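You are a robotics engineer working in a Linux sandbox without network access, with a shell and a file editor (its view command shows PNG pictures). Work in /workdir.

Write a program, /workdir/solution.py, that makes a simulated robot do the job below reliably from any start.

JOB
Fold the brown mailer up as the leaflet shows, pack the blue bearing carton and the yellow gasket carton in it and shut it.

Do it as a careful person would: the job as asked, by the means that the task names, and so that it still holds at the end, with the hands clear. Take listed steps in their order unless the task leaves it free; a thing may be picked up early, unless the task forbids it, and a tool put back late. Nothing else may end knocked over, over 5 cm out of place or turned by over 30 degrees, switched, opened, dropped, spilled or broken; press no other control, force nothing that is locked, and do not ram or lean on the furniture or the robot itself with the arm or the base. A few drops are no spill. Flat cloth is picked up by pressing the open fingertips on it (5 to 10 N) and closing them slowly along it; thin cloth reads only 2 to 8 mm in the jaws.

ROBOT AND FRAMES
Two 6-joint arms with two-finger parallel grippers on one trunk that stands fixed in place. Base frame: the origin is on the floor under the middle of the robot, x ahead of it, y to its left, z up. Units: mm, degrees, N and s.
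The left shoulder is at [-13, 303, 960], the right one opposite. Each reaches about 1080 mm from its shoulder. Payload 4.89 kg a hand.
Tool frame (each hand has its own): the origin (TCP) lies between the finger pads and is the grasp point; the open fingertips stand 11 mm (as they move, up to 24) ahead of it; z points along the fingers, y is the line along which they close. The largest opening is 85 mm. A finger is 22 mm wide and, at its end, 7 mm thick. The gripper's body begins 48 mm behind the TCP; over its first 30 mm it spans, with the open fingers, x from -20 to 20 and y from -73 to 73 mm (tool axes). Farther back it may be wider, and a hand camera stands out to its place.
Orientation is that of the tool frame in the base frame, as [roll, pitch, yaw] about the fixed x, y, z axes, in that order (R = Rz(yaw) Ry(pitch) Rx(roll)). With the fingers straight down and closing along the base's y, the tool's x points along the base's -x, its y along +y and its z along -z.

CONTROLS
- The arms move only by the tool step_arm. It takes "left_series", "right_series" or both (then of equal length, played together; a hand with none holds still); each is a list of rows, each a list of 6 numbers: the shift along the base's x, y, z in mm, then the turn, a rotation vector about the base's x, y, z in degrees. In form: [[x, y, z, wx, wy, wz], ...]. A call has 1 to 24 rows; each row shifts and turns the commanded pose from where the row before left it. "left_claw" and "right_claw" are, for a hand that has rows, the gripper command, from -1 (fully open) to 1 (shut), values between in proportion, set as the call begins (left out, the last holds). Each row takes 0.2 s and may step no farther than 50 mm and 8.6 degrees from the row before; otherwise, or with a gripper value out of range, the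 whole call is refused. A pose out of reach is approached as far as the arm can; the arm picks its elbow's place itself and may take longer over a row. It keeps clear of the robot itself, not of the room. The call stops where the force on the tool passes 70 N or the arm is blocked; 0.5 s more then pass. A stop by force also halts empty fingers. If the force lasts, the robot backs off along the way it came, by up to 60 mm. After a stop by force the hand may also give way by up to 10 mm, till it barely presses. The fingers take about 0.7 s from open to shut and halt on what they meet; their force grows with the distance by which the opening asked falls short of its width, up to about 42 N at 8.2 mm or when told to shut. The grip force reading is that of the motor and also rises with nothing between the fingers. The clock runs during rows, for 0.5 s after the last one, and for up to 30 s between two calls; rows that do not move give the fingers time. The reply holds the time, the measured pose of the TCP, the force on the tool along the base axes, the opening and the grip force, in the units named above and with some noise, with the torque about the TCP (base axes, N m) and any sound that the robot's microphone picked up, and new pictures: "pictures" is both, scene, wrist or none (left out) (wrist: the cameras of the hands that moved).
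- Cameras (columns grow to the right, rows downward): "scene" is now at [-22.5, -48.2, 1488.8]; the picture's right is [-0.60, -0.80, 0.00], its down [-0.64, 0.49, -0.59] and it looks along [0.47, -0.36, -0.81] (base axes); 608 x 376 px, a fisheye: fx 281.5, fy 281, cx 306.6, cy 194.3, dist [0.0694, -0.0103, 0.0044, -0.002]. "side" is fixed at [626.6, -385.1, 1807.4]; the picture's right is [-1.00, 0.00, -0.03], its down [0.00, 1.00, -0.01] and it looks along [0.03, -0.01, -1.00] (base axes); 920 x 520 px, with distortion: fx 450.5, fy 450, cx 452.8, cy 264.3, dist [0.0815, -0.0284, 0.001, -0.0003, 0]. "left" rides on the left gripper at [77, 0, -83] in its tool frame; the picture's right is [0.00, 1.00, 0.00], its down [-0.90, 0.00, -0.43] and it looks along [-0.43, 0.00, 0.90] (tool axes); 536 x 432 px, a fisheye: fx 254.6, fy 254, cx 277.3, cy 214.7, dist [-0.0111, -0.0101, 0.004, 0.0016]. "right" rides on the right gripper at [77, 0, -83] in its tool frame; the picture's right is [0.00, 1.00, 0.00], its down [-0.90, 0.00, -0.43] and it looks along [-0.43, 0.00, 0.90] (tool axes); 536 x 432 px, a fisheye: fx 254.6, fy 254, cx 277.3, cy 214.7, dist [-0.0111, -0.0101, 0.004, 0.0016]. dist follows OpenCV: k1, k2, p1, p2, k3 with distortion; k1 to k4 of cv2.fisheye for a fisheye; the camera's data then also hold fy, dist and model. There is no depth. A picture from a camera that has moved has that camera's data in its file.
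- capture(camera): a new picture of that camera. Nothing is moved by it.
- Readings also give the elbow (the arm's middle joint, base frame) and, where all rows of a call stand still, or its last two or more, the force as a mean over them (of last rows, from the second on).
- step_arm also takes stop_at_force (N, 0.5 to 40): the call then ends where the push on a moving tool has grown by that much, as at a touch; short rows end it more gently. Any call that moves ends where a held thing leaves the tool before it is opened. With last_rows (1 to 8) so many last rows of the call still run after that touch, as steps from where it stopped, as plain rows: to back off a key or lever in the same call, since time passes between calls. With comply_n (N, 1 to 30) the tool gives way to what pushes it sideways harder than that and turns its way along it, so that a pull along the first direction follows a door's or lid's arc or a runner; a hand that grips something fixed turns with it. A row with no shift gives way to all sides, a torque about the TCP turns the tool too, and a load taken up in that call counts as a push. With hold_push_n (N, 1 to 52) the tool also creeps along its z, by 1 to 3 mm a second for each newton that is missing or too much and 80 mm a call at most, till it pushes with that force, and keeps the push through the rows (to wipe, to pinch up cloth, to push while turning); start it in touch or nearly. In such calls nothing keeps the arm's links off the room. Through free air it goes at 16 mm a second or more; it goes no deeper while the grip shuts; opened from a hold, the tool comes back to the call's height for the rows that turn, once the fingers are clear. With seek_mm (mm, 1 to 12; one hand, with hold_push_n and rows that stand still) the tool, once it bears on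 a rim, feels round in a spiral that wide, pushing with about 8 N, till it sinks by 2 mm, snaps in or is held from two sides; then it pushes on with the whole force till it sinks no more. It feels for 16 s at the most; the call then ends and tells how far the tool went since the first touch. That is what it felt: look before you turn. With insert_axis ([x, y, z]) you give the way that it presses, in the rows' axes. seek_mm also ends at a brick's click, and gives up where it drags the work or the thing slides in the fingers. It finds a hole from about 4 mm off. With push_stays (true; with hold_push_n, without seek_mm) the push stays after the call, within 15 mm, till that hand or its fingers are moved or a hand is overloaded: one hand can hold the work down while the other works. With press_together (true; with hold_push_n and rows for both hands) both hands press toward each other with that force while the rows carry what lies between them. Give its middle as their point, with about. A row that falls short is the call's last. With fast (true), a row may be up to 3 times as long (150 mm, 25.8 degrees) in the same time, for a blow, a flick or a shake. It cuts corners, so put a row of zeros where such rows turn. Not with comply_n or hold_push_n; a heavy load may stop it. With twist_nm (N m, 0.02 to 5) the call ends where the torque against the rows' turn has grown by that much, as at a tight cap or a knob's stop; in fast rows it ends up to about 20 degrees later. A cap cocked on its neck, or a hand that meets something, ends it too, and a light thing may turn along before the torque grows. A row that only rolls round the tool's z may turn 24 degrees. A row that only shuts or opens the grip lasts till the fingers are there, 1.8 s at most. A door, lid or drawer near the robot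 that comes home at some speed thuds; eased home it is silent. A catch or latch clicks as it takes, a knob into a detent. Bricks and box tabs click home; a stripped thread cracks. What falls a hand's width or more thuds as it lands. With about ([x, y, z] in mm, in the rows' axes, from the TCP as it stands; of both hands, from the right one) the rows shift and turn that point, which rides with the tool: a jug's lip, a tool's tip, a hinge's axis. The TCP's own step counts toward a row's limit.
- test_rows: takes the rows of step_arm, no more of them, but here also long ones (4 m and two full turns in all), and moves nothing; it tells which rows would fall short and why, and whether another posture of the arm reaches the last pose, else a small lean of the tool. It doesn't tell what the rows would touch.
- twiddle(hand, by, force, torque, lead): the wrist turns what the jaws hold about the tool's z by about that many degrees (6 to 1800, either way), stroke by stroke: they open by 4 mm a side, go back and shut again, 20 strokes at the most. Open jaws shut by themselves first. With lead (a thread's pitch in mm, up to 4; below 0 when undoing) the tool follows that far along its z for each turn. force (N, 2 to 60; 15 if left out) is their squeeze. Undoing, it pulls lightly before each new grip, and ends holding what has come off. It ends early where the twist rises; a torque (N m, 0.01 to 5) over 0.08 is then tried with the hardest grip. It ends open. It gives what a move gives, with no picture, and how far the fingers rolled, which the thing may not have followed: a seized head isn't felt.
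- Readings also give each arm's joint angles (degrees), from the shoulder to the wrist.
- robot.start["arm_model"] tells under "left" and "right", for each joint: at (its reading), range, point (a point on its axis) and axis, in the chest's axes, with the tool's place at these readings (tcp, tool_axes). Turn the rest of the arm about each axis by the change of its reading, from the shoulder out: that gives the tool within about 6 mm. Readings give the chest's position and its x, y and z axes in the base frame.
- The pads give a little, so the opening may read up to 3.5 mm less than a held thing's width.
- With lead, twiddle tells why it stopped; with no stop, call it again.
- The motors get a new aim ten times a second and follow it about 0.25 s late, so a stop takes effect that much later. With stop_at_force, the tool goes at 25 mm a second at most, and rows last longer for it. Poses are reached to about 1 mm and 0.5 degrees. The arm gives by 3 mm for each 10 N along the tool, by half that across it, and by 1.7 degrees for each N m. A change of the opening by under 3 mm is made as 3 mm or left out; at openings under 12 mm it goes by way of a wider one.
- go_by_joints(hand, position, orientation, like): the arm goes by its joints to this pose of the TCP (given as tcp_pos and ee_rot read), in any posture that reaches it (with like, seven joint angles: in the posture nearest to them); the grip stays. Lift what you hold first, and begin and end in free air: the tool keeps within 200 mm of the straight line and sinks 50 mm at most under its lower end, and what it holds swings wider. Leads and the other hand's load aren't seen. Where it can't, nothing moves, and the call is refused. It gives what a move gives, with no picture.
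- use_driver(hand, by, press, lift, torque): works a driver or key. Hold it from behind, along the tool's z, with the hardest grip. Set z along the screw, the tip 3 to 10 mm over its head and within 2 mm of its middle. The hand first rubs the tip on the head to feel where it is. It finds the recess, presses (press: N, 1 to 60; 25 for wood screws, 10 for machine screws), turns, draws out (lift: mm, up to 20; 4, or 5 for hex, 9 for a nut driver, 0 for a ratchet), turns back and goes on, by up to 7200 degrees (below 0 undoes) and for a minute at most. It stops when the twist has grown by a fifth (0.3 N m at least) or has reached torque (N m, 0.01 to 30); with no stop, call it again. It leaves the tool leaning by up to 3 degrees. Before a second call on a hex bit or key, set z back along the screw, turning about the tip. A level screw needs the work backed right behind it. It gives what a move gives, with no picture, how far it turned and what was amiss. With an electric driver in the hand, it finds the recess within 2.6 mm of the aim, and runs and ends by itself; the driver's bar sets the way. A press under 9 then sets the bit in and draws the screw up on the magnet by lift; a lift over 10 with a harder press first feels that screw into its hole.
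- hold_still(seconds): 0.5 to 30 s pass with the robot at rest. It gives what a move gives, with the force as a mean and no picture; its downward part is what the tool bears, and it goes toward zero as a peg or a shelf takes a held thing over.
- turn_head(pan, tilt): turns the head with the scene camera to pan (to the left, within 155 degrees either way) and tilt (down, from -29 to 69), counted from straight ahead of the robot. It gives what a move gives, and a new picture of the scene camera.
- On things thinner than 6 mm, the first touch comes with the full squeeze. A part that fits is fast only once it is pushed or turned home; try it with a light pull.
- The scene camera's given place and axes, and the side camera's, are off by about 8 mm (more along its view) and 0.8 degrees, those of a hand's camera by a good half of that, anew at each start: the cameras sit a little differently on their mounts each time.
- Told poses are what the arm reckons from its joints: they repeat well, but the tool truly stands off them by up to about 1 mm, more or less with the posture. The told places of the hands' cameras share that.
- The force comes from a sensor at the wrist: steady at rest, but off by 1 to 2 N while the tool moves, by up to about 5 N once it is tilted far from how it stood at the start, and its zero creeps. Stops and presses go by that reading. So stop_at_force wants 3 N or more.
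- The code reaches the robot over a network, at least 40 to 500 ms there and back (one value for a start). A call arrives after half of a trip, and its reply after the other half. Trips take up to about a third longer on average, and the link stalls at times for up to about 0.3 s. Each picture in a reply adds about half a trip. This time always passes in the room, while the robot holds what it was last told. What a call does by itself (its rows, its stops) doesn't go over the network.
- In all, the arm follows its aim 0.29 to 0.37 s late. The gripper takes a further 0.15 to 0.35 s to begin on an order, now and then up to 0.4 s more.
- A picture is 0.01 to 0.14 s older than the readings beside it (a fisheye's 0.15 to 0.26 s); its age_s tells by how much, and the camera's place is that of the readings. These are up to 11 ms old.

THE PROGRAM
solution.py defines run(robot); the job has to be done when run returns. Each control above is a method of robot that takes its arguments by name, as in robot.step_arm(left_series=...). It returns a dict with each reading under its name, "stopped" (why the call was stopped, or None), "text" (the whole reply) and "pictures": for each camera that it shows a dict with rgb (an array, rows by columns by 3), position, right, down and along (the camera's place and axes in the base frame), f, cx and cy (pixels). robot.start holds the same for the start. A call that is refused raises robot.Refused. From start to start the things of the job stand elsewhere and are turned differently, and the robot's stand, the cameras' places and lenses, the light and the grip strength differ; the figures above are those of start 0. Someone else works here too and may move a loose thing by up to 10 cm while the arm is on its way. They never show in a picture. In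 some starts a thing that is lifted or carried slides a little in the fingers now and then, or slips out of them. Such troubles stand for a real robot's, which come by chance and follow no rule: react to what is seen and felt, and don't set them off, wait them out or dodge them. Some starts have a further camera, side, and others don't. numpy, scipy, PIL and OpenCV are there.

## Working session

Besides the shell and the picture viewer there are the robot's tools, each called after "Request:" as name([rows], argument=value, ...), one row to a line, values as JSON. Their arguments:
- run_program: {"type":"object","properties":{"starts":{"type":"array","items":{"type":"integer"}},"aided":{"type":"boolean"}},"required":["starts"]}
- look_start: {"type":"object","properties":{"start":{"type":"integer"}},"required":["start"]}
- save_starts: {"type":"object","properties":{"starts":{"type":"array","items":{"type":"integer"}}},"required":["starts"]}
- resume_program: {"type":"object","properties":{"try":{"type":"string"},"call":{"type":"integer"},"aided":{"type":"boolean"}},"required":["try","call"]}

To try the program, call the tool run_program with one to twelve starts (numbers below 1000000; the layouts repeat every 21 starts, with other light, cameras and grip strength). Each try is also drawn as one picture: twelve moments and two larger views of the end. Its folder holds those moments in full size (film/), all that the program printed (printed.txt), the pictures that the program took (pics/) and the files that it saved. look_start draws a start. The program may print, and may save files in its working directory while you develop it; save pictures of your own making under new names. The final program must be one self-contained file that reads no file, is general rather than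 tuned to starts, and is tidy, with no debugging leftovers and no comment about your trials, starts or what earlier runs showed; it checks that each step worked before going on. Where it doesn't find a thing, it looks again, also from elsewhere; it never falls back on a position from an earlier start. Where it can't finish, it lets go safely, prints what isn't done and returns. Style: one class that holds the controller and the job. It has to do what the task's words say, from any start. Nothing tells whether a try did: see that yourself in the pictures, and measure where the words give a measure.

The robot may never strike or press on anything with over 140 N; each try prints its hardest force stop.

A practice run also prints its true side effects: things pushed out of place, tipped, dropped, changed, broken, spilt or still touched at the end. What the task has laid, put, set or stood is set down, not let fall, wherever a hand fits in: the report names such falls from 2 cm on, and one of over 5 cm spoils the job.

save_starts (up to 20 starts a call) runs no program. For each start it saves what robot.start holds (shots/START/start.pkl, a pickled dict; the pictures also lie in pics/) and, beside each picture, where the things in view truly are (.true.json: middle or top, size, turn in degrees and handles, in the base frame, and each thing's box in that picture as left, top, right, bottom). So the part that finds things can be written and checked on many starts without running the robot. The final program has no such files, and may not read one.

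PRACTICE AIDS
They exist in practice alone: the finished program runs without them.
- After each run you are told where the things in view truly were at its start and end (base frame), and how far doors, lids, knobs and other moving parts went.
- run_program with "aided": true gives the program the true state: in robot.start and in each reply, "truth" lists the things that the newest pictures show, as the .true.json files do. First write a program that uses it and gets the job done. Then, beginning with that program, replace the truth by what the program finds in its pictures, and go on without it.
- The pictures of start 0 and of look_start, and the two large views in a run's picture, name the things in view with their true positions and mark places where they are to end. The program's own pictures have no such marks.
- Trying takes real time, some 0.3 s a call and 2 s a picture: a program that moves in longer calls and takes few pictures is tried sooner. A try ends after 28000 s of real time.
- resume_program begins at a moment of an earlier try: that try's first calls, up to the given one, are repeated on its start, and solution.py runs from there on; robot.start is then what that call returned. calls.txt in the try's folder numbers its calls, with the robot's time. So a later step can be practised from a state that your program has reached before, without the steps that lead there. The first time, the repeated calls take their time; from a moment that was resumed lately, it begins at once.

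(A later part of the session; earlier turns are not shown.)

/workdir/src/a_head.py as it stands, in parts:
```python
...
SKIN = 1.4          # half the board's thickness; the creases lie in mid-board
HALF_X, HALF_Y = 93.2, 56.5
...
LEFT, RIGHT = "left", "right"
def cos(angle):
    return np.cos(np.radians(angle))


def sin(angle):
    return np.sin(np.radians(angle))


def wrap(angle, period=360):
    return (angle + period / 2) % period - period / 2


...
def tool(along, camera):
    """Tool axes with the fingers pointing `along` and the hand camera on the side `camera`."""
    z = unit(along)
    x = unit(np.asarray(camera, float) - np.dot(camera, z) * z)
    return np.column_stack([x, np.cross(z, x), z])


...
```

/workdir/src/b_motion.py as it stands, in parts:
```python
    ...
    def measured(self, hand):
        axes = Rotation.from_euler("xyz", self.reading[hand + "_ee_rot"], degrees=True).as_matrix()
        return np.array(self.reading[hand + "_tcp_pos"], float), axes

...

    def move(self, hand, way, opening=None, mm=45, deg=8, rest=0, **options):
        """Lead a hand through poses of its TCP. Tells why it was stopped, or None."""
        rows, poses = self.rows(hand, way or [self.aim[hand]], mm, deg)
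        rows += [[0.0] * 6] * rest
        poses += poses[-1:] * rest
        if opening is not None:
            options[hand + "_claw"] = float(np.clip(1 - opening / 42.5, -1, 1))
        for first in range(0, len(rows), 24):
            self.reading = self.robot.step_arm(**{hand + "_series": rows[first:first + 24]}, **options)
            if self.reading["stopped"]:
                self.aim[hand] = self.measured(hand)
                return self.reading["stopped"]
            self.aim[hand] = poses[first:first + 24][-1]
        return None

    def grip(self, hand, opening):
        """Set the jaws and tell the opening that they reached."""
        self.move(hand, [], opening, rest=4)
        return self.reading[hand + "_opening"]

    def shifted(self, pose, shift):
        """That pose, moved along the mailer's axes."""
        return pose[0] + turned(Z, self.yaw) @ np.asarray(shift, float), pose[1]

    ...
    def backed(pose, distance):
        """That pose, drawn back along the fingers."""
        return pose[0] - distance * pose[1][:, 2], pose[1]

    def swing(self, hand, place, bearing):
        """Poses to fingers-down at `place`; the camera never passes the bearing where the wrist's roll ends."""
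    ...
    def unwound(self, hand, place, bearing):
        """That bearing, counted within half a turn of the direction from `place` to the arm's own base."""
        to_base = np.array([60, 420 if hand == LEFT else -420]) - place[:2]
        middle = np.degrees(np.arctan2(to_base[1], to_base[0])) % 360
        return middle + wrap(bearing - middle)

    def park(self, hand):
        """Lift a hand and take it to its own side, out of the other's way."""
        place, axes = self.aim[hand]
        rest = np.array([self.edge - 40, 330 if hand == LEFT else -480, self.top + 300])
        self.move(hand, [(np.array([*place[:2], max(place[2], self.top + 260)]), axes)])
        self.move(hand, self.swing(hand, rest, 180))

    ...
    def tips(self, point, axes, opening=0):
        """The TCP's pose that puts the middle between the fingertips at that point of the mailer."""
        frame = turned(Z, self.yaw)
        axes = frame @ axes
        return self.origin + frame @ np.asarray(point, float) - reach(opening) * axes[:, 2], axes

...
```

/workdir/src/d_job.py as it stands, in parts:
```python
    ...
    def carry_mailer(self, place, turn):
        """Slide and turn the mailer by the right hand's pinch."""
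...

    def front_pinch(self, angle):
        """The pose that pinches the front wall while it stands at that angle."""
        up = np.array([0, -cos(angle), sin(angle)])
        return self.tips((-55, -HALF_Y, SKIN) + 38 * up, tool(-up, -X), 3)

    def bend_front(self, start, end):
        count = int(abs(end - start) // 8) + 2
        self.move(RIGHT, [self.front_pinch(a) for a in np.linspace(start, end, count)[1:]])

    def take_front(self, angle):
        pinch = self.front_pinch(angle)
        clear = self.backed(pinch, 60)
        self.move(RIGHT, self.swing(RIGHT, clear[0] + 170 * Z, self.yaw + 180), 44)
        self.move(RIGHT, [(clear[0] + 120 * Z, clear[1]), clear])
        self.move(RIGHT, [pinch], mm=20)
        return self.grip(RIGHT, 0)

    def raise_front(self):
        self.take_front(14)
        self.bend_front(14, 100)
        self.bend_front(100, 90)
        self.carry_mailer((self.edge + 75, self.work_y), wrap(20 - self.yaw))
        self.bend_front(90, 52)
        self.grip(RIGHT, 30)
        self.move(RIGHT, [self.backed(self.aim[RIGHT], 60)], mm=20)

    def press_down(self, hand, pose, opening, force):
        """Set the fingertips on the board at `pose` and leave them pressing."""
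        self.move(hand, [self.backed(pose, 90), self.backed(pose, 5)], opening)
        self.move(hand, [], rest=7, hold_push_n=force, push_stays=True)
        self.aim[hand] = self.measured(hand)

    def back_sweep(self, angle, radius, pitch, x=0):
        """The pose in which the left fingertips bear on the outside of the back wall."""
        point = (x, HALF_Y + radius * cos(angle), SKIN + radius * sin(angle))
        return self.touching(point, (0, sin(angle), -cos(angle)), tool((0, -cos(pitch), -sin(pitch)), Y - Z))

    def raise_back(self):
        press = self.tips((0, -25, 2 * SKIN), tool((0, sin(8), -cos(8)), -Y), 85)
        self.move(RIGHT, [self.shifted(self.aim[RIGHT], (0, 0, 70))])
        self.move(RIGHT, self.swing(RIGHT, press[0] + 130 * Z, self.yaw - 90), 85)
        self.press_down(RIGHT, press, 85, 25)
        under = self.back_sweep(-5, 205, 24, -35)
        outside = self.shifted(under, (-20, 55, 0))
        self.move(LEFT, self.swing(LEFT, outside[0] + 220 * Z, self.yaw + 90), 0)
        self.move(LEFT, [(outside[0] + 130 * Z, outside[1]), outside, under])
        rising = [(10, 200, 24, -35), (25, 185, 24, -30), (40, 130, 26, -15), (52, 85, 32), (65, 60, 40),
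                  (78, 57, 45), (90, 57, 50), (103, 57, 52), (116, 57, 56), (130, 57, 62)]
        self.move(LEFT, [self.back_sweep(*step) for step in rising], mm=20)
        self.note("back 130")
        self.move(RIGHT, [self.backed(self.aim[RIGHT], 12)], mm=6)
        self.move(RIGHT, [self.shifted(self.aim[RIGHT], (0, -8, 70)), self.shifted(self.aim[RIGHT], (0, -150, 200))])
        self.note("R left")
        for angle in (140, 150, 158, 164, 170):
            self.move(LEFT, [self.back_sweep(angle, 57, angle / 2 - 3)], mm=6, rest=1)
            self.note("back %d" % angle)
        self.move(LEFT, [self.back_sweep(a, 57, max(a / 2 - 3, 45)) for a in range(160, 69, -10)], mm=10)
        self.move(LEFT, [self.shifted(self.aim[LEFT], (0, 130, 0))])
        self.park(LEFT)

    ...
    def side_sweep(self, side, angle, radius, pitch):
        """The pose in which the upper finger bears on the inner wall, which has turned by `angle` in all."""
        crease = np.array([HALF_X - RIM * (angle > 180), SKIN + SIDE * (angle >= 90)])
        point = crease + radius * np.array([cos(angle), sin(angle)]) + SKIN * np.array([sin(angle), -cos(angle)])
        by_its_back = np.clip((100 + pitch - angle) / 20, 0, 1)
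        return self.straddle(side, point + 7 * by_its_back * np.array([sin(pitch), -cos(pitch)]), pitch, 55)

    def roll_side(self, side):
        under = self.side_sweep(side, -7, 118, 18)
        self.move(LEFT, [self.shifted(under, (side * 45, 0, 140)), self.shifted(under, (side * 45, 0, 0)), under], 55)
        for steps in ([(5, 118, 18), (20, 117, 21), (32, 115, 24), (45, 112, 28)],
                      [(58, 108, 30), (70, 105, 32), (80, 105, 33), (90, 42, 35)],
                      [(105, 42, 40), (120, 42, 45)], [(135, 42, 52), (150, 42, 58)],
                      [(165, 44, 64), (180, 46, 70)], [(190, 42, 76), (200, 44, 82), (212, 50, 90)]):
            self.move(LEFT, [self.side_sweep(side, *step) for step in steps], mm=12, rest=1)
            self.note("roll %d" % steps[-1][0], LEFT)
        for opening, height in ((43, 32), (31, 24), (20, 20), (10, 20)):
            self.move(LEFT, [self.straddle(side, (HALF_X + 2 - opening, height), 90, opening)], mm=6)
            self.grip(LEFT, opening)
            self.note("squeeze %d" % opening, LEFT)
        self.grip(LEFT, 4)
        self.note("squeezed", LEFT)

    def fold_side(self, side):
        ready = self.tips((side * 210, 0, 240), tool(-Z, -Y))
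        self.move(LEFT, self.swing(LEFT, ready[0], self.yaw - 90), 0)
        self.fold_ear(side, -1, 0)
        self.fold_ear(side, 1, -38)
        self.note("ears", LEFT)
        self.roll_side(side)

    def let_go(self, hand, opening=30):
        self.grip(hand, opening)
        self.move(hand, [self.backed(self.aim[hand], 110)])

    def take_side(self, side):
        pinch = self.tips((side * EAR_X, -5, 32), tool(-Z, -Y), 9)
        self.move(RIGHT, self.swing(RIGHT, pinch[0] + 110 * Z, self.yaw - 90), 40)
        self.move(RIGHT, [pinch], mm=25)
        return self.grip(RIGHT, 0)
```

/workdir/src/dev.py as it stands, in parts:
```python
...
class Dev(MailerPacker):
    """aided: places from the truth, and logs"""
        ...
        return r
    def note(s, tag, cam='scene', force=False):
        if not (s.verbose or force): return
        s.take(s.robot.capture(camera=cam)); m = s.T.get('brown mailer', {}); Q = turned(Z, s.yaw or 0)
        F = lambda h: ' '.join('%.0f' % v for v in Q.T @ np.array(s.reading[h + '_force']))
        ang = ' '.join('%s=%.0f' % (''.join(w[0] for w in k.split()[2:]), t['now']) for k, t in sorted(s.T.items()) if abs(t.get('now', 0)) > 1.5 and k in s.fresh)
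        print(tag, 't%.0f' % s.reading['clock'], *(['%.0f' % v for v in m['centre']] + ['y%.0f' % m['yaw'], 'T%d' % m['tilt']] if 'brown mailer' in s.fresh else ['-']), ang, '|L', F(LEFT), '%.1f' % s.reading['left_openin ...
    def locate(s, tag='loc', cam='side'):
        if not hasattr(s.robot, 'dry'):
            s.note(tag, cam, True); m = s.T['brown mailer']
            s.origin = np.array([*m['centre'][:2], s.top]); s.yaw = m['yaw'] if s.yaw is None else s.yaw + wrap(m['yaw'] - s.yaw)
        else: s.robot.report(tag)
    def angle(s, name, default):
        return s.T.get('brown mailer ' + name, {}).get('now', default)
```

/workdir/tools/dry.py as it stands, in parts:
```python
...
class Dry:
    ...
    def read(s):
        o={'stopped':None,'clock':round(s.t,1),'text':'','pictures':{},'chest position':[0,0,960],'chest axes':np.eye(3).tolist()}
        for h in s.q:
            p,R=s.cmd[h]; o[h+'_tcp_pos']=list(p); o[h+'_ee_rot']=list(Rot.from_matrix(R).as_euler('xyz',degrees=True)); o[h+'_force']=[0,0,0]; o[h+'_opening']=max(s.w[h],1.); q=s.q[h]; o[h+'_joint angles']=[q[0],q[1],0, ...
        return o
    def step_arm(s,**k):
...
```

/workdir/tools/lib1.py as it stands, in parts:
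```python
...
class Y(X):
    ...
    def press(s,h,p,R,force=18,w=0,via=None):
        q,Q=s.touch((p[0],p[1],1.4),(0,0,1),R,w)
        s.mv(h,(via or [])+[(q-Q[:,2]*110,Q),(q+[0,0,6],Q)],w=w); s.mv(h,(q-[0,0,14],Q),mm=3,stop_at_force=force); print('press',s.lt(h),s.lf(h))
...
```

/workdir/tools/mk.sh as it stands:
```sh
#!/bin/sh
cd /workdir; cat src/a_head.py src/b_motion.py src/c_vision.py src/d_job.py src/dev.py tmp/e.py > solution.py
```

```bash
cd /workdir; python3 - <<'E'
s=open('src/d_job.py').read()
s=s.replace('''    def front_pinch(self, angle):
        """The pose that pinches the front wall while it stands at that angle."""
        up = np.array([0, -cos(angle), sin(angle)])
        return self.tips((-55, -HALF_Y, SKIN) + 38 * up, tool(-up, -X), 3)

    def bend_front(self, start, end):
        count = int(abs(end - start) // 8) + 2
        self.move(RIGHT, [self.front_pinch(a) for a in np.linspace(start, end, count)[1:]])

    def take_front(self, angle):
        pinch = self.front_pinch(angle)
''','''    def front_pinch(self, angle, lean):
        """The pose that pinches the front wall while it stands at that angle, leaning to the mailer's left."""
        up = np.array([0, -cos(angle), sin(angle)])
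        return self.tips((-48, -HALF_Y, SKIN) + 38 * up, tool(sin(lean) * X - cos(lean) * up, -X), 3)

    def bend_front(self, start, end, lean=0):
        count = int(abs(end - start) // 8) + 2
        self.move(RIGHT, [self.front_pinch(a, lean) for a in np.linspace(start, end, count)[1:]])

    def take_front(self, angle, lean=0):
        pinch = self.front_pinch(angle, lean)
''')
s=s.replace('''        under = self.side_sweep(side, -7, 118, 18)
        self.move(LEFT, [self.shifted(under, (side * 45, 0, 140)), self.shifted(under, (side * 45, 0, 0)), under], 55)
        for steps in ([(5, 118, 18), (20, 117, 21), (32, 115, 24), (45, 112, 28)],''','''        under = self.side_sweep(side, -9, 117, 28)
        self.move(LEFT, [self.shifted(under, (side * 30, 0, 130)), self.shifted(under, (side * 30, 0, 0)), under], 55)
        for steps in ([(5, 117, 28), (20, 117, 28), (32, 115, 28), (45, 112, 28)],''')
s=s.replace("outside = self.shifted(under, (-20, 55, 0))","outside = self.shifted(under, (-10, 42, 0))").replace("self.back_sweep(-5, 205, 24, -35)","self.back_sweep(-6, 207, 28, -35)").replace("(10, 200, 24, -35), (25, 185, 24, -30), (40, 130, 26, -15)","(10, 200, 28, -35), (25, 185, 28, -30), (42, 130, 28, -15)")
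s='''    # ------------------------------------------------------- sliding the flat blank

    def drag(self, side, steps):
        """Press on an outer side wall with the open fingertips and take the blank through poses (origin, yaw)."""
        def pressing():
            return self.tips((side * 126, 0, 2 * SKIN), tool(-Z, facing * X), 85)

        def strain(facing):
            ends = [self.unwound(RIGHT, self.origin, self.yaw + 90 - 90 * facing) + t for t in (0, steps[-1][1] - self.yaw)]
            return max(abs(bearing - 200) for bearing in ends)

        facing = min((1, -1), key=strain)
        first = pressing()
        self.move(RIGHT, self.swing(RIGHT, first[0] + 60 * Z, self.yaw + 90 - 90 * facing), 85)
        self.move(RIGHT, [self.backed(first, 6)])
        self.move(RIGHT, [], rest=5, hold_push_n=self.DRAG)
        self.aim[RIGHT] = (self.aim[RIGHT][0], self.aim[RIGHT][1])
        sunk = self.aim[RIGHT][0] - first[0]
        way = []
        for self.origin, self.yaw in steps:
            place, axes = pressing()
            way.append((place + sunk, axes))
        self.move(RIGHT, way, mm=self.DMM, deg=self.DMM / 3, rest=1, hold_push_n=self.DRAG)
        self.aim[RIGHT] = self.measured(RIGHT)
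        self.move(RIGHT, [self.backed(self.aim[RIGHT], 70)])

'''+s
open('src/d_job.py','w').write(s)
E
cat > tmp/e.py <<'E'
def run(robot):
    dry=hasattr(robot,'dry'); x=Dev(robot, robot.edge if dry else 635)
    if dry: x.origin=np.array([x.edge+75,-120,740.]); x.yaw=-90; x.verbose=False
    x.locate('s'); x.park(LEFT); x.DRAG=20; x.DMM=12
    for k in range(2):
        x.drag(-1,[(np.array([x.edge+75,-120,740.]),-90)]); x.locate('drag')
    x.raise_front(); x.locate('front')
    x.raise_back(); x.locate('back')
    a=x.angle('front wall',50); x.take_front(a,25); x.bend_front(a,91,25); x.locate('took')
    x.carry_mailer((x.edge+80,x.work_y),150-x.yaw); x.locate('turned')
    x.fold_side(1); x.locate('right side')
    x.let_go(RIGHT); x.let_go(LEFT); x.park(LEFT); x.locate('free')
    if dry:
        x.take_side(1); x.carry_mailer((x.edge+80,x.work_y),180); x.locate('turned')
        x.fold_side(-1); x.locate('left side')
E
tools/mk.sh; V=1 python3 tools/dry.py 635 | grep -v "^turned\|^drag"
```

```text
== edge 635
front          t  42 r err  0.0 jump  14 table   61 gap  243 near  384 sing  54 margins [133  43  36  17  44  60]
back           t  80 r err  0.0 jump   8 table   60 gap   43 near  610 sing  58 margins [158  66  68 144  80  62]
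back           t  80 l err  0.0 jump  10 table   23 gap   44 near  333 sing  29 margins [141  54  28  67  80 101]
took           t  91 r err  0.0 jump   8 table   50 gap  460 near  465 sing  44 margins [155  72  50 100  80  70]
right side     t 150 l err  0.0 jump  14 table   48 gap   48 near  335 sing  43 margins [115  42  31  18  33  72]
free           t 161 r err  0.0 jump  14 table   86 gap   65 near  768 sing  74 margins [161  42  12 129  95  29]
free           t 161 l err  0.0 jump   6 table   86 gap  108 near  446 sing  90 margins [140  63  58 150  80  85]
left side      t 231 l err  0.0 jump  13 table   21 gap   24 near  335 sing  43 margins [122  42  31  17  53  72]
```

Request:
resume_program(try="runs/015_start4", call=47, aided=true)

```text
start 4: the program crashed; ended at 76 s after 0 calls; force stops 0; side effects: none; picture: runs/023_start4/film.png
truly, at the start (base frame, mm): brown mailer middle [789.0, -264.0, 741.0], turned -86.0 degrees; blue bearing carton middle [809.0, 65.0, 749.0], turned 123.0 degrees; brown mailer inside top [793.0, -263.0, 743.0], turned -86.0 degrees; yellow gasket carton middle [760.0, -614.0, 750.0], turned 70.0 degrees; brown mailer left inner wall middle [777.0, -70.0, 741.0], turned to 0.0 degrees (shut 90.0, open 0.0); brown mailer left front ear middle [695.0, -154.0, 741.0], turned to -0.0 degrees (shut 90.0, open 0.0); brown mailer left wall top middle [779.0, -104.0, 741.0], turned to 0.0 degrees (shut 90.0, open 0.0); brown mailer left outer wall middle [781.0, -139.0, 741.0], turned to -0.0 degrees (shut 90.0, open 0.0); brown mailer right front ear middle [710.0, -384.0, 741.0], turned to -0.0 degrees (shut 90.0, open 0.0); brown mailer front wall middle [701.0, -269.0, 741.0], turned to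 0.0 degrees (shut 90.0, open 0.0); brown mailer left back ear middle [868.0, -143.0, 741.0], turned to 0.0 degrees (shut 90.0, open 0.0); brown mailer right inner wall middle [801.0, -457.0, 741.0], turned to 0.0 degrees (shut 90.0, open 0.0); brown mailer right wall top middle [799.0, -423.0, 741.0], turned to 0.0 degrees (shut 90.0, open 0.0); brown mailer right outer wall middle [797.0, -388.0, 741.0], turned to -0.0 degrees (shut 90.0, open 0.0)
truly, at the end (base frame, mm): brown mailer middle [732.0, -62.0, 742.0], turned -91.0 degrees; blue bearing carton middle [800.0, 235.0, 749.0], turned 90.0 degrees; brown mailer inside top [736.0, -62.0, 743.0], turned -91.0 degrees; yellow gasket carton middle [760.0, -614.0, 750.0], turned 70.0 degrees; brown mailer left inner wall middle [734.0, 132.0, 742.0], turned to 0.0 degrees (shut 90.0, open 0.0); brown mailer right inner wall middle [729.0, -256.0, 742.0], turned to 0.0 degrees (shut 90.0, open 0.0)
truly, parts that move: brown mailer left inner wall turns from 90 (shut) to 0 (open) degrees: 0 at the start, 0 to 0 on the way, 0 at the end; brown mailer left front ear turns from 90 (shut) to 0 (open) degrees: -0 at the start, -0 to -0 on the way, -0 at the end; brown mailer left wall top turns from 90 (shut) to 0 (open) degrees: 0 at the start, 0 to 0 on the way, 0 at the end; brown mailer left outer wall turns from 90 (shut) to 0 (open) degrees: -0 at the start, -0 to -0 on the way, -0 at the end; brown mailer right front ear turns from 90 (shut) to 0 (open) degrees: -0 at the start, -0 to -0 on the way, -0 at the end; brown mailer front wall turns from 90 (shut) to 0 (open) degrees: 0 at the start, 0 to 0 on the way, 0 at the end; brown mailer left back ear turns from 90 (shut) to 0 (open) degrees: 0 at the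 start, 0 to 0 on the way, 0 at the end; brown mailer right inner wall turns from 90 (shut) to 0 (open) degrees: 0 at the start, 0 to 0 on the way, 0 at the end
Traceback (most recent call last):
  File "solution.py", line 357, in run
    if dry: x.origin=np.array([x.edge+75,-120,740.]); x.yaw=-90; x.verbose=False
                               ~~~~~~^~~
TypeError: unsupported operand type(s) for +: 'function' and 'int'
```

```bash
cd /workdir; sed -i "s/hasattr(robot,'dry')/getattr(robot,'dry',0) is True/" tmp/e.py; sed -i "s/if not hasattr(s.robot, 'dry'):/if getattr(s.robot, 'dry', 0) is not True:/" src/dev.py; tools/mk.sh
```

```text
(no output)
```

Request:
resume_program(try="runs/015_start4", call=47, aided=true)

```text
start 4: the program ran to its end; ended at 284 s after 107 calls; force stops 0; side effects: none; picture: runs/024_start4/film.png
truly, at the start (base frame, mm): brown mailer middle [789.0, -264.0, 741.0], turned -86.0 degrees; blue bearing carton middle [809.0, 65.0, 749.0], turned 123.0 degrees; brown mailer inside top [793.0, -263.0, 743.0], turned -86.0 degrees; yellow gasket carton middle [760.0, -614.0, 750.0], turned 70.0 degrees; brown mailer left inner wall middle [777.0, -70.0, 741.0], turned to 0.0 degrees (shut 90.0, open 0.0); brown mailer left front ear middle [695.0, -154.0, 741.0], turned to -0.0 degrees (shut 90.0, open 0.0); brown mailer left wall top middle [779.0, -104.0, 741.0], turned to 0.0 degrees (shut 90.0, open 0.0); brown mailer left outer wall middle [781.0, -139.0, 741.0], turned to -0.0 degrees (shut 90.0, open 0.0); brown mailer right front ear middle [710.0, -384.0, 741.0], turned to -0.0 degrees (shut 90.0, open 0.0); brown mailer front wall middle [701.0, -269.0, 741.0], turned to 0.0 degrees (shut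 90.0, open 0.0); brown mailer left back ear middle [868.0, -143.0, 741.0], turned to 0.0 degrees (shut 90.0, open 0.0); brown mailer right inner wall middle [801.0, -457.0, 741.0], turned to 0.0 degrees (shut 90.0, open 0.0); brown mailer right wall top middle [799.0, -423.0, 741.0], turned to 0.0 degrees (shut 90.0, open 0.0); brown mailer right outer wall middle [797.0, -388.0, 741.0], turned to -0.0 degrees (shut 90.0, open 0.0)
truly, at the end (base frame, mm): brown mailer middle [719.0, -98.0, 741.0], turned 118.0 degrees; blue bearing carton middle [800.0, 235.0, 749.0], turned 90.0 degrees; brown mailer inside top [715.0, -100.0, 743.0], turned 118.0 degrees; yellow gasket carton middle [760.0, -614.0, 750.0], turned 70.0 degrees; brown mailer left front ear middle [838.0, -166.0, 765.0], turned to 1.2 degrees (shut 90.0, open 0.0); brown mailer front wall middle [786.0, -63.0, 766.0], turned to 51.5 degrees (shut 90.0, open 0.0); brown mailer left outer wall middle [777.0, -209.0, 742.0], turned to 0.4 degrees (shut 90.0, open 0.0); brown mailer tuck flap middle [636.0, -141.0, 900.0], turned to -49.3 degrees (shut 90.0, open 0.0); brown mailer left wall top middle [793.0, -240.0, 742.0], turned to 0.2 degrees (shut 90.0, open 0.0); brown mailer left lid wing middle [680.0, -237.0, 826.0], turned to -8.8 degrees (shut 90.0, open 0.0); brown mailer right front ear middle [726.0, 8.0, 781.0], turned to 87.0 degrees (shut 90.0, open 0.0); brown mailer lid middle [635.0, -142.0, 824.0], turned to 79.1 degrees (shut 90.0, open 0.0); brown mailer left inner wall middle [809.0, -270.0, 742.0], turned to 0.2 degrees (shut 90.0, open 0.0); brown mailer right inner wall middle [670.0, -6.0, 811.0], turned to 46.8 degrees (shut 90.0, open 0.0); brown mailer left back ear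 middle [699.0, -239.0, 756.0], turned to 0.8 degrees (shut 90.0, open 0.0); brown mailer back wall middle [644.0, -137.0, 757.0], turned to 28.8 degrees (shut 90.0, open 0.0)
truly, parts that move: brown mailer left inner wall turns from 90 (shut) to 0 (open) degrees: 0 at the start, 0 to 0.4 on the way, 0.2 at the end; brown mailer left front ear turns from 90 (shut) to 0 (open) degrees: -0 at the start, -0 to 1.2 on the way, 1.2 at the end; brown mailer left wall top turns from 90 (shut) to 0 (open) degrees: 0 at the start, 0 to 0.6 on the way, 0.2 at the end; brown mailer left outer wall turns from 90 (shut) to 0 (open) degrees: -0 at the start, -0.3 to 1 on the way, 0.4 at the end; brown mailer right front ear turns from 90 (shut) to 0 (open) degrees: -0 at the start, -0 to 172 on the way, 87 at the end; brown mailer front wall turns from 90 (shut) to 0 (open) degrees: 0 at the start, 0 to 92.6 on the way, 51.5 at the end; brown mailer left back ear turns from 90 (shut) to 0 (open) degrees: 0 at the start, 0 to 0.8 on the way, 0.8 at the end; brown mailer right inner wall turns from 90 (shut) to 0 (open) degrees: 0 at the start, 0 to 86.5 on the way, 46.8 at the end
.3, 0.0, 107.0, 194.7, 90.7, -89.5]
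roll 120 t242 717 -122 742 y150 T0 fw=90 l=88 rbe=-3 rfe=90 riw=11 rlw=-6 row=90 rwt=13 tf=-49 |L 3 1 -1 55.1 |R -1 -1 1 2.6
  OFF left 8.1 0.5 244.3 [30.6, 40.5, 0.0, 98.8, 171.6, 90.7, -89.5]
roll 150 t244 717 -121 742 y150 T0 fw=90 l=88 rbe=-3 rfe=90 riw=13 rlw=-6 row=90 rwt=38 tf=-49 |L 3 1 -0 55.1 |R -1 -1 1 2.6
  OFF left 8.7 0.5 246.4 [30.5, 42.5, 0.0, 88.9, 151.9, 90.4, -89.5]
roll 180 t246 717 -121 742 y150 T0 fw=90 l=88 rbe=-3 rfe=91 riw=12 rlw=-6 row=90 rwt=67 tf=-49 |L 1 0 1 55.1 |R -0 -2 0 2.6
  OFF left 8.2 0.4 248.6 [30.4, 49.5, 0.0, 69.2, 119.1, 90.1, -89.4]
roll 212 t249 717 -121 742 y150 T0 bw=29 fw=90 l=88 rbe=-3 rfe=90 riw=12 rlw=-6 row=90 rwt=99 |L -0 -0 1 55.1 |R -0 -2 0 3.3
  OFF left 8.1 0.6 250.3 [30.5, 49.4, 0.0, 70.2, 120.2, 90.1, -89.4]
  OFF left 7.8 0.8 252.6 [30.5, 49.4, 0.0, 70.3, 120.4, 90.1, -89.8]
squeeze 43 t253 716 -120 742 y150 T0 bw=29 fw=90 l=88 rbe=-3 rfe=90 riw=24 rlw=-6 row=90 rwt=100 |L -1 -1 1 43.9 |R 2 -1 2 3.3
  OFF left 7.9 0.8 254.5 [30.5, 49.1, 0.0, 72.0, 121.8, 90.1, -89.9]
  OFF left 7.5 0.4 256.9 [30.4, 49.4, 0.0, 71.5, 121.2, 90.0, -89.9]
squeeze 31 t257 716 -120 742 y150 T0 bw=29 fw=90 l=88 rbe=-3 rfe=90 riw=45 rlw=-6 row=90 rwt=99 |L -2 -0 -0 31.7 |R 3 -1 2 3.3
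  OFF left 8.0 0.4 258.7 [30.4, 48.9, 0.0, 72.9, 122.1, 90.0, -89.8]
  OFF left 7.9 0.5 261.1 [30.5, 48.9, 0.0, 73.0, 122.3, 90.0, -89.8]
squeeze 20 t261 716 -120 742 y150 T0 bw=29 fw=90 l=88 rbe=-3 rfe=90 riw=63 rlw=-6 row=89 rwt=98 |L -3 -1 -0 21.4 |R 3 -1 1 3.3
  OFF left 8.8 0.9 262.7 [30.4, 48.3, 0.0, 74.2, 123.3, 90.0, -90.0]
  OFF left 9.1 1.1 265.1 [30.5, 48.1, 0.0, 74.5, 123.7, 90.3, -89.6]
squeeze 10 t265 714 -119 742 y149 T1 bw=29 fw=90 l=88 rbe=-3 rfe=90 riw=71 rlw=-6 row=89 rwt=92 |L -7 -1 -0 20.8 |R 7 0 4 3.3
  OFF left 9.3 1.2 267.6 [30.5, 48.1, 0.0, 74.5, 123.7, 90.4, -89.6]
squeezed t268 714 -119 742 y149 T1 bw=29 fw=90 l=88 rbe=-3 rfe=90 riw=73 rlw=-6 row=89 rwt=90 |L -6 -1 0 20.1 |R 7 -0 3 3.3
right side t268 714 -119 742 y149 T1 bw=29 fw=90 l=88 rbe=-3 rfe=90 riw=74 rlw=-6 row=89 rwt=90 |L -6 -1 0 20.1 |R 7 -0 3 3.3
  OFF left 8.0 0.5 276.2 [30.6, 48.2, 0.0, 74.2, 122.9, 90.3, -89.5]
  OFF left 8.1 0.6 277.7 [30.5, 41.2, 0.0, 69.3, 110.9, 90.3, -89.6]
  OFF left 7.5 0.5 279.3 [30.5, 37.4, 0.0, 59.7, 97.5, 90.3, -89.6]
  OFF left 7.7 0.3 283.4 [-4.8, 6.0, 0.0, 97.7, 103.7, 90.2, -5.1]
free t283 719 -98 741 y118 T0 bw=29 fw=52 llw=-9 l=79 rfe=87 riw=47 tf=-49 |L -0 -0 -1 30.0 |R 0 -1 0 30.0
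```

```bash
cd /workdir; head -42 runs/024_start4/printed.txt | cut -c1-190
```

```text
s t76 732 -62 742 y-91 T0  |L 0 0 -0 74.2 |R 1 1 -1 85.1
  STOP right stopped in row 2 (right hand): the held thing left the tool; the commanded pose is now the measured 
drag t92 721 -113 742 y-88 T0  |L -0 -0 -1 74.2 |R -0 0 -0 85.1
  OFF right 12.0 0.9 101.6 [23.3, 48.7, 0.0, 69.8, 118.8, 90.1, -66.5]
drag t102 718 -116 741 y-88 T0  |L -0 -0 -1 74.2 |R -1 -0 -0 85.1
  OFF right 12.4 1.0 107.8 [22.2, 17.5, 0.0, 102.3, 120.8, 89.8, 110.5]
  OFF right 12.4 0.9 111.4 [34.7, 69.5, 0.0, 115.8, 259.8, 121.2, 98.5]
  OFF right 12.2 0.9 113.0 [30.5, 71.3, 0.0, 108.6, 254.8, 117.2, 97.3]
  OFF right 9.1 2.2 115.6 [30.5, 71.8, 0.0, 108.0, 256.3, 117.4, 96.6]
  OFF right 5.2 2.1 124.2 [7.9, 36.4, 0.0, 94.4, 130.0, 88.4, -11.0]
  OFF right 7.4 2.5 126.2 [-7.5, 43.4, 0.0, 88.4, 110.0, 55.2, -33.8]
  OFF right 7.0 3.3 129.5 [-7.7, 43.3, 0.0, 88.4, 109.3, 54.7, -33.8]
  OFF right 11.9 1.2 131.1 [-9.9, 40.6, 0.0, 85.2, 103.5, 57.3, -36.1]
front t131 703 -124 742 y18 T0 fw=47 |L -0 0 -0 74.2 |R 1 1 -1 30.0
  OFF right 12.3 1.2 132.9 [-9.9, 35.7, 0.0, 82.0, 95.4, 57.3, -36.0]
  OFF right 12.2 1.1 136.3 [11.6, 35.7, 0.0, 83.2, 118.1, 90.7, -96.1]
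  OFF right 7.0 0.9 137.9 [8.6, 44.9, 0.0, 87.5, 130.7, 82.7, -99.1]
  OFF left 10.5 0.5 152.0 [22.8, 47.0, 0.0, 83.9, 150.0, 69.7, -45.8]
back 130 t152 706 -128 741 y17 T0 bw=33 fw=47 llw=-6 l=139 rlw=-6 tf=-97 |L 0 11 17 0.0 |R 0 -7 24 87.1
  STOP right stopped in row 2 (right hand): the held thing left the tool; the commanded pose is now the measured 
R left t157 709 -137 741 y18 T0 bw=23 fw=47 llw=-10 l=139 rlw=-10 tf=-50 |L 0 3 5 0.0 |R 2 1 -0 85.1
  OFF left 13.7 0.6 158.9 [24.6, 48.2, 0.0, 79.3, 143.9, 73.7, -45.2]
back 140 t159 709 -137 741 y18 T0 bw=31 fw=47 llw=-12 l=141 rlw=-12 tf=-50 |L -0 3 10 0.0 |R 1 1 -0 85.1
  OFF left 16.2 0.8 161.0 [26.2, 49.9, 0.0, 74.5, 137.8, 77.4, -44.5]
back 150 t161 709 -137 741 y18 T0 bw=40 fw=47 llw=-15 l=142 rlw=-15 tf=-50 |L -1 1 12 0.0 |R 1 1 0 85.1
  OFF left 17.7 0.9 163.1 [27.4, 51.6, 0.0, 70.2, 132.7, 80.6, -43.9]
back 158 t163 709 -137 741 y18 T0 bw=48 fw=47 llw=-18 l=143 rlw=-19 tf=-50 |L -1 -2 14 0.0 |R 1 1 -0 85.1
  OFF left 16.3 1.0 165.2 [28.5, 53.5, 0.0, 66.3, 128.7, 82.8, -43.2]
back 164 t165 709 -137 741 y18 T0 bw=59 fw=47 llw=-22 l=144 rlw=-22 tf=-50 |L -1 -6 13 0.0 |R 1 1 -1 85.1
  OFF left 15.7 0.7 167.2 [29.4, 55.6, 0.0, 61.9, 123.8, 85.1, -42.6]
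back 170 t167 709 -134 741 y18 T0 bw=67 fw=46 llw=-22 l=144 rlw=-22 tf=-50 |L -1 -0 13 0.0 |R 1 1 -0 85.1
  OFF left 7.3 0.4 172.1 [14.8, 45.5, 0.0, 100.3, 174.5, 53.9, -47.4]
  OFF left 7.4 0.7 173.7 [3.0, 37.2, 0.0, 116.5, 174.1, 49.0, -60.9]
  OFF left 7.3 0.6 175.7 [3.0, 15.1, 0.0, 110.1, 145.4, 49.1, -61.1]
  OFF left 7.3 0.4 179.1 [-4.6, 6.1, 0.0, 97.7, 104.0, 90.4, -4.6]
back t179 705 -126 741 y18 T0 bw=28 fw=46 llw=-9 l=88 rlw=-9 tf=-50 |L 0 0 -1 0.0 |R 1 1 -0 85.1
took t193 705 -126 742 y18 T0 bw=28 fw=90 llw=-9 l=86 tf=-50 |L -0 0 -1 0.0 |R 1 0 -1 3.3
turned t198 716 -121 742 y150 T0 bw=28 fw=90 llw=-9 l=86 tf=-50 |L 0 -0 -1 0.0 |R 1 -0 2 3.3
  OFF left 7.5 0.3 202.5 [30.6, 20.8, 0.0, 84.7, 105.7, 90.1, -89.6]
  OFF left 6.7 0.3 205.9 [14.4, 49.0, 0.0, 115.1, 208.5, 64.9, -101.5]
  OFF left 7.8 1.8 210.7 [36.1, 52.3, 0.0, 78.2, 144.4, 115.3, -85.2]
ear pressed t211 719 -123 743 y152 T1 bw=24 fw=91 l=93 rfe=172 rlw=-9 |L 9 4 -0 0.0 |R -7 -4 2 3.6
```

View /workdir/runs/024_start4/film.png

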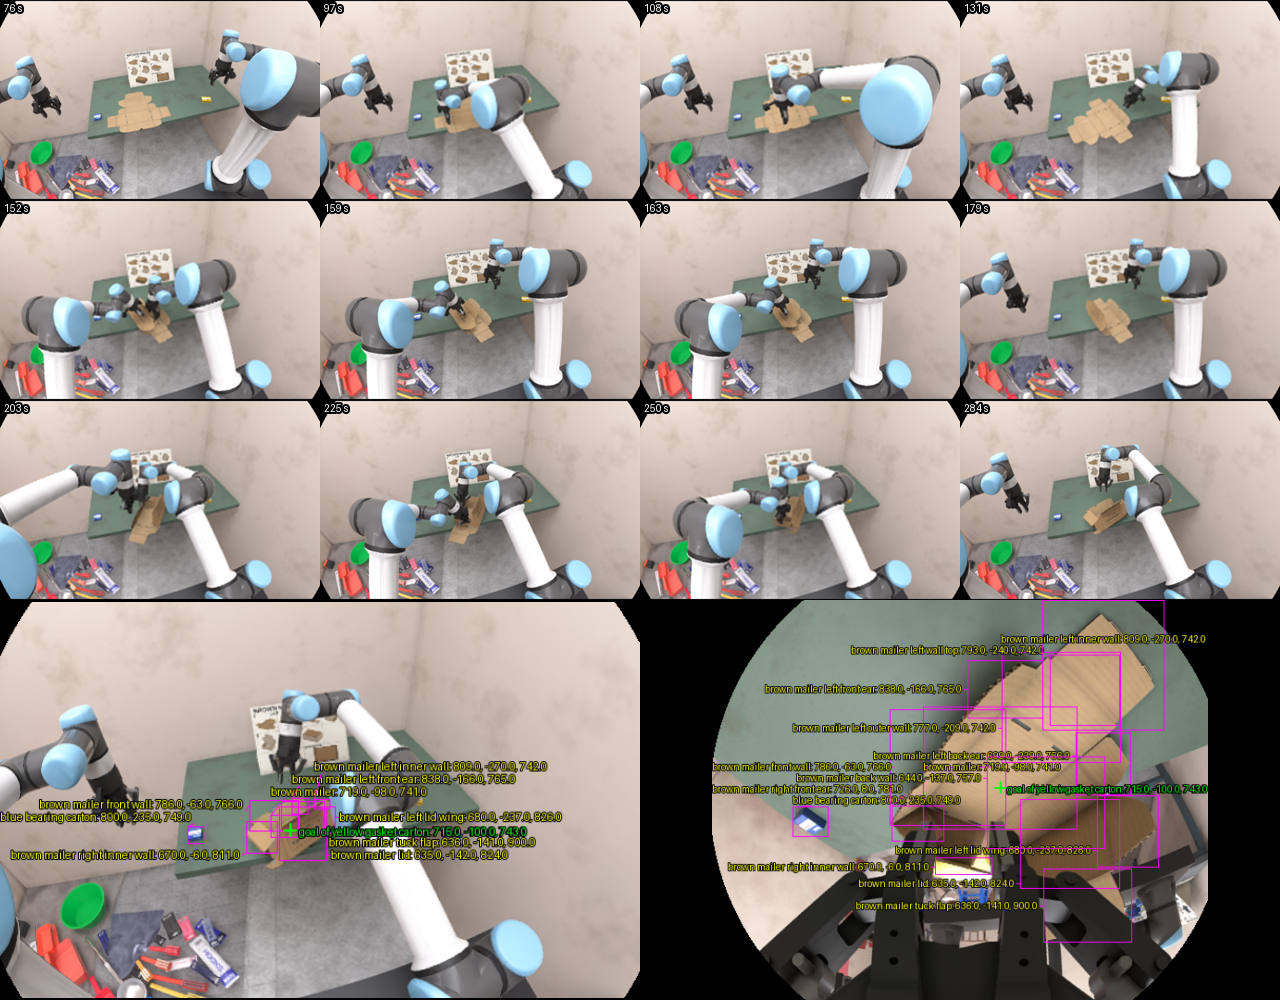

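```bash
cd /workdir; python3 - <<'E'
s=open('src/b_motion.py').read()
a=s.index('    def move(self'); b=s.index('    def grip(self')
s=s[:a]+'''    def commanded(self, hand):
        """The pose that the arm is being held to: where it stands, less what it has given to the load."""
        place, axes = self.measured(hand)
        load = np.asarray(self.reading[hand + "_force"]) @ axes
        return place - axes @ (load * [0.15, 0.15, 0.3]), axes

    def move(self, hand, way, opening=None, mm=45, deg=8, rest=0, **options):
        """Lead a hand through poses of its TCP. Tells why it was stopped, or None."""
        rows, poses = self.rows(hand, way or [self.aim[hand]], mm, deg)
        rows += [[0.0] * 6] * rest
        poses += poses[-1:] * rest
        if opening is not None:
            options[hand + "_claw"] = float(np.clip(1 - opening / 42.5, -1, 1))
        for first in range(0, len(rows), 24):
            self.reading = self.robot.step_arm(**{hand + "_series": rows[first:first + 24]}, **options)
            if self.reading["stopped"]:
                self.aim = {either: self.measured(either) for either in self.aim}
                return self.reading["stopped"]
            self.aim[hand] = poses[first:first + 24][-1]
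        self.check_aim(hand)
        return None

    def check_aim(self, hand):
        """Presses and stops shift the commanded pose; an unloaded hand shows where it is."""
        place, axes = self.measured(hand)
        unloaded = np.linalg.norm(self.reading[hand + "_force"]) < 6 and np.linalg.norm(self.reading[hand + "_wrist_torque"]) < 0.5
        if unloaded and np.linalg.norm(place - self.aim[hand][0]) > 2.5:
            self.aim[hand] = place, axes

    def lift_off(self, hand, distance):
        """End a press. The arm halts once as the board leaves the fingers."""
        clear = self.backed(self.measured(hand), distance)
        if self.move(hand, [clear]):
            self.move(hand, [clear])

'''+s[b:]
open('src/b_motion.py','w').write(s)
s=open('src/d_job.py').read()
s=s.replace("""        self.aim[RIGHT] = (self.aim[RIGHT][0], self.aim[RIGHT][1])
""","").replace("""        self.aim[RIGHT] = self.measured(RIGHT)
        self.move(RIGHT, [self.backed(self.aim[RIGHT], 70)])
""","""        self.aim[RIGHT] = self.commanded(RIGHT)
        self.lift_off(RIGHT, 70)
""").replace("""push_stays=True)
        self.aim[hand] = self.measured(hand)""","""push_stays=True)
        self.aim[hand] = self.commanded(hand)""")
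s=s.replace("(self.edge + 75, self.work_y), wrap(20 - self.yaw))","(self.edge + 78, self.work_y), (58 - self.yaw) % 360)").replace("self.bend_front(90, 52)","self.bend_front(90, 48)")
a=s.index("        under = self.back_sweep("); b=s.index("        self.note(\"R left\")")
s=s[:a]+'''        under = self.shifted(self.back_sweep(0, 55, 22, -35), (0, 0, -140))
        beside = self.shifted(under, (-95, 130, 0))
        self.move(LEFT, self.swing(LEFT, beside[0] + 380 * Z, self.yaw + 90), 0)
        self.move(LEFT, [(beside[0] + 260 * Z, beside[1]), beside, under])
        self.note("under")
        for rising in ([(0, 55, 22, -35)], [(15, 55, 22, -35), (30, 55, 24, -35)], [(45, 55, 28, -30), (60, 55, 35, -20)],
                       [(75, 55, 42, -10), (90, 55, 48)], [(103, 55, 52), (116, 55, 56)], [(130, 55, 62)]):
            self.move(LEFT, [self.back_sweep(*step) for step in rising], mm=20, rest=1)
            self.note("back %d" % rising[-1][0])
        self.lift_off(RIGHT, 70)
        self.move(RIGHT, [self.shifted(self.aim[RIGHT], (0, -130, 120))])
'''+s[b:]
s=s.replace("for opening, height in ((43, 32), (31, 24), (20, 20), (10, 20)):","for opening, height in ((43, 32), (31, 22), (20, 10), (10, 9)):")
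open('src/d_job.py','w').write(s)
s=open('src/dev.py').read()
a=s.index('    def move(s'); b=s.index('    def note(s')
s=s[:a]+'''    def check_aim(s, hand):
        p, R = s.commanded(hand); q, Q = s.aim[hand]
        a = np.degrees(Rotation.from_matrix(R @ Q.T).magnitude()); d = np.linalg.norm(p - q)
        if d > 3.5 or a > 3: print('  OFF', hand[0], p - q, round(a, 1), s.reading['clock'], np.array(s.reading[hand + '_force']))
        super().check_aim(hand)
    def move(s, hand, way, opening=None, **kw):
        r = super().move(hand, way, opening, **kw)
        if r and 'as much as was asked' not in r: print('  STOP', hand, r[:70])
        for l in s.reading['text'].split('\\n'):
            if not l.split(':')[0].startswith(('left', 'right', 'clock', 'chest', 'head', 'stopped', 'truth')) and l.strip(): print('  TEXT', l[:160])
        return r
'''+s[b:]
open('src/dev.py','w').write(s)
s=open('tools/dry.py').read().replace("o[h+'_force']=[0,0,0];","o[h+'_force']=[0,0,0]; o[h+'_wrist_torque']=[0,0,0];")
open('tools/dry.py','w').write(s)
s=open('tmp/e.py').read()
s=s.replace("""    for k in range(2):
        x.drag(-1,[(np.array([x.edge+75,-120,740.]),-90)]); x.locate('drag')""","""    x.drag(-1,[(np.array([x.edge+68,-125,740.]),-90)]); x.locate('drag')""")
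s=s.replace("    a=x.angle('front wall',50);","    if x.angle('back wall',90)<75: return\n    a=x.angle('front wall',50);")
open('tmp/e.py','w').write(s)
E
tools/mk.sh; V=1 python3 tools/dry.py 585 690 | grep -v "^turned\|^drag\|^free"
```

```text
== edge 585
front          t  36 r err  0.0 jump  15 table   53 gap  245 near  346 sing  50 margins [128  43  30  13  40  57]
back           t  80 r err  0.0 jump   9 table   60 gap   45 near  590 sing  71 margins [157  53  37 124  76  31]
back           t  80 l err  0.0 jump  16 table   70 gap   45 near  334 sing  70 margins [116  25  31  15  60 160]
took           t  90 r err  0.0 jump  10 table   50 gap  491 near  485 sing  51 margins [159  65  54 114  80  38]
right side     t 148 l err  0.0 jump  15 table   48 gap   49 near  307 sing  41 margins [111  41  26  12  31  73]
       ('roll_side:311', 'left') [347. 307.  12. 162.] (np.int64(4), np.int64(2))
left side      t 230 l err  0.0 jump  14 table   21 gap   25 near  307 sing  43 margins [118  41  26  12  50  68]
       ('roll_side:311', 'left') [277. 307.  12. 171.] (np.int64(4), np.int64(2))
== edge 690
front          t  36 r err 45.6 jump  30 table   53 gap  245 near  412 sing  59 margins [137  25  -6  21  49  62]
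       ('bend_front:226', 'right') [551. 825.  -6.  53.] (np.int64(4), np.int64(4))
       ('grip:129', 'right') [551. 825.  -6.  53.] (np.int64(4), np.int64(4))
       ('raise_front:243', 'right') [552. 820.  -6.  67.] (np.int64(4), np.int64(4))
back           t  80 r err 57.2 jump  30 table   60 gap   45 near  686 sing  70 margins [158  -4 -66 104  76  31]
back           t  80 l err  0.0 jump  15 table   70 gap   45 near  412 sing  80 margins [127  25  42  20  70 167]
       ('raise_back:258', 'right') [531. 809.  -6. 125.] (np.int64(4), np.int64(4))
       ('raise_back:259', 'right') [380. 686. -66. 160.] (np.int64(2), np.int64(4))
       ('press_down:247', 'right') [409. 708. -65.  60.] (np.int64(1), np.int64(4))
       ('press_down:248', 'right') [415. 708. -65.  60.] (np.int64(1), np.int64(4))
       ('lift_off:124', 'right') [ 45. 711. -63.  94.] (np.int64(3), np.int64(3))
       ('raise_back:271', 'right') [ 95. 734. -53. 159.] (np.int64(3), np.int64(3))
took           t  90 r err  0.0 jump  12 table   50 gap  489 near  586 sing  51 margins [161  44   7 124  80  38]
right side     t 148 l err  0.0 jump  14 table   48 gap   47 near  371 sing  46 margins [119  43  36  24  36  70]
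left side      t 230 l err  0.0 jump  14 table   21 gap   23 near  371 sing  42 margins [126  43  36  24  55  75]
```

```bash
cd /workdir; python3 - <<'E'
s=open('src/d_job.py').read()
s=s.replace("def front_pinch(self, angle, lean):","def front_pinch(self, angle):").replace("tool(sin(lean) * X - cos(lean) * up, -X)","tool(sin(25) * X - cos(25) * up, -X)")
s=s.replace("def bend_front(self, start, end, lean=0):","def bend_front(self, start, end):").replace("self.front_pinch(a, lean)","self.front_pinch(a)").replace("def take_front(self, angle, lean=0):","def take_front(self, angle):").replace("self.front_pinch(angle, lean)","self.front_pinch(angle)")
s=s.replace("(58 - self.yaw) % 360","(54 - self.yaw) % 360")
s=s.replace("self.move(RIGHT, self.swing(RIGHT, clear[0] + 170 * Z, self.yaw + 180), 44)\n        self.move(RIGHT, [(clear[0] + 120 * Z, clear[1]), clear])","self.move(RIGHT, self.swing(RIGHT, clear[0] + 170 * Z, self.yaw + 180), 44)\n        self.move(RIGHT, [(clear[0] + 90 * Z, clear[1]), clear])").replace("clear = self.backed(pinch, 60)","clear = self.backed(pinch, 48)").replace("self.backed(self.aim[RIGHT], 60)], mm=20)","self.backed(self.aim[RIGHT], 48)], mm=20)")
s=s.replace("""        self.move(RIGHT, [self.shifted(self.aim[RIGHT], (0, 0, 70))])
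        self.move(RIGHT, self.swing(RIGHT, press[0] + 130 * Z, self.yaw - 90), 85)""","""        self.move(RIGHT, [self.shifted(self.aim[RIGHT], (0, 30, 45))])
        self.move(RIGHT, self.swing(RIGHT, press[0] + 120 * Z, self.yaw - 90), 85)""")
s=s.replace("self.shifted(self.aim[RIGHT], (0, -130, 120))","self.shifted(self.aim[RIGHT], (-130, -110, 110))")
open('src/d_job.py','w').write(s)
E
sed -i 's/take_front(a,25)/take_front(a)/; s/bend_front(a,91,25)/bend_front(a,91)/' tmp/e.py; tools/mk.sh; V=1 python3 tools/dry.py 585 690 | grep -v "^turned\|^drag\|^free\|side"
```

```text
== edge 585
front          t  36 r err  0.0 jump  15 table   46 gap  178 near  413 sing  19 margins [120  43  41  46   9  40]
back           t  80 r err  0.0 jump   6 table   60 gap   45 near  581 sing  50 margins [157  68  70 147  80  27]
back           t  80 l err  0.0 jump  17 table   63 gap   45 near  332 sing  78 margins [121  24  30   9  68 166]
took           t  90 r err  0.0 jump  10 table   50 gap  492 near  475 sing  50 margins [159  66  52 111  80  35]
== edge 690
front          t  36 r err  0.0 jump  13 table   46 gap  178 near  493 sing  26 margins [128  40  52  48  16  49]
back           t  80 r err  0.0 jump   6 table   60 gap   45 near  685 sing  49 margins [159  54  40 140  80  27]
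back           t  80 l err  0.0 jump  16 table   63 gap   45 near  391 sing  80 margins [132  25  38  17  78 165]
took           t  90 r err  0.0 jump  10 table   50 gap  492 near  577 sing  49 margins [160  54  51 121  80  35]
```

```bash
cd /workdir; sed -i 's/tool(sin(25) \* X - cos(25) \* up, -X)/tool(sin(21) * X - cos(21) * up, -X)/' src/d_job.py; tools/mk.sh; V=1 python3 tools/dry.py 585 690 | grep "^front\|^right side\|^back"
```

```text
front          t  36 r err  0.0 jump  14 table   48 gap  196 near  415 sing  23 margins [121  43  42  39  13  44]
back           t  80 r err  0.0 jump   6 table   60 gap   45 near  581 sing  53 margins [157  68  68 147  80  27]
back           t  80 l err  0.0 jump  17 table   63 gap   45 near  332 sing  78 margins [121  24  30   9  68 166]
right side     t 148 l err  0.0 jump  15 table   48 gap   34 near  307 sing  41 margins [111  41  26  12  31  73]
front          t  36 r err  0.0 jump  13 table   48 gap  196 near  482 sing  30 margins [129  41  47  43  20  52]
back           t  80 r err  0.0 jump   6 table   60 gap   45 near  685 sing  52 margins [159  52  36 138  80  27]
back           t  80 l err  0.0 jump  16 table   63 gap   45 near  391 sing  80 margins [132  25  38  17  78 165]
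right side     t 148 l err  0.0 jump  14 table   48 gap   31 near  371 sing  46 margins [119  43  36  24  36  70]
```

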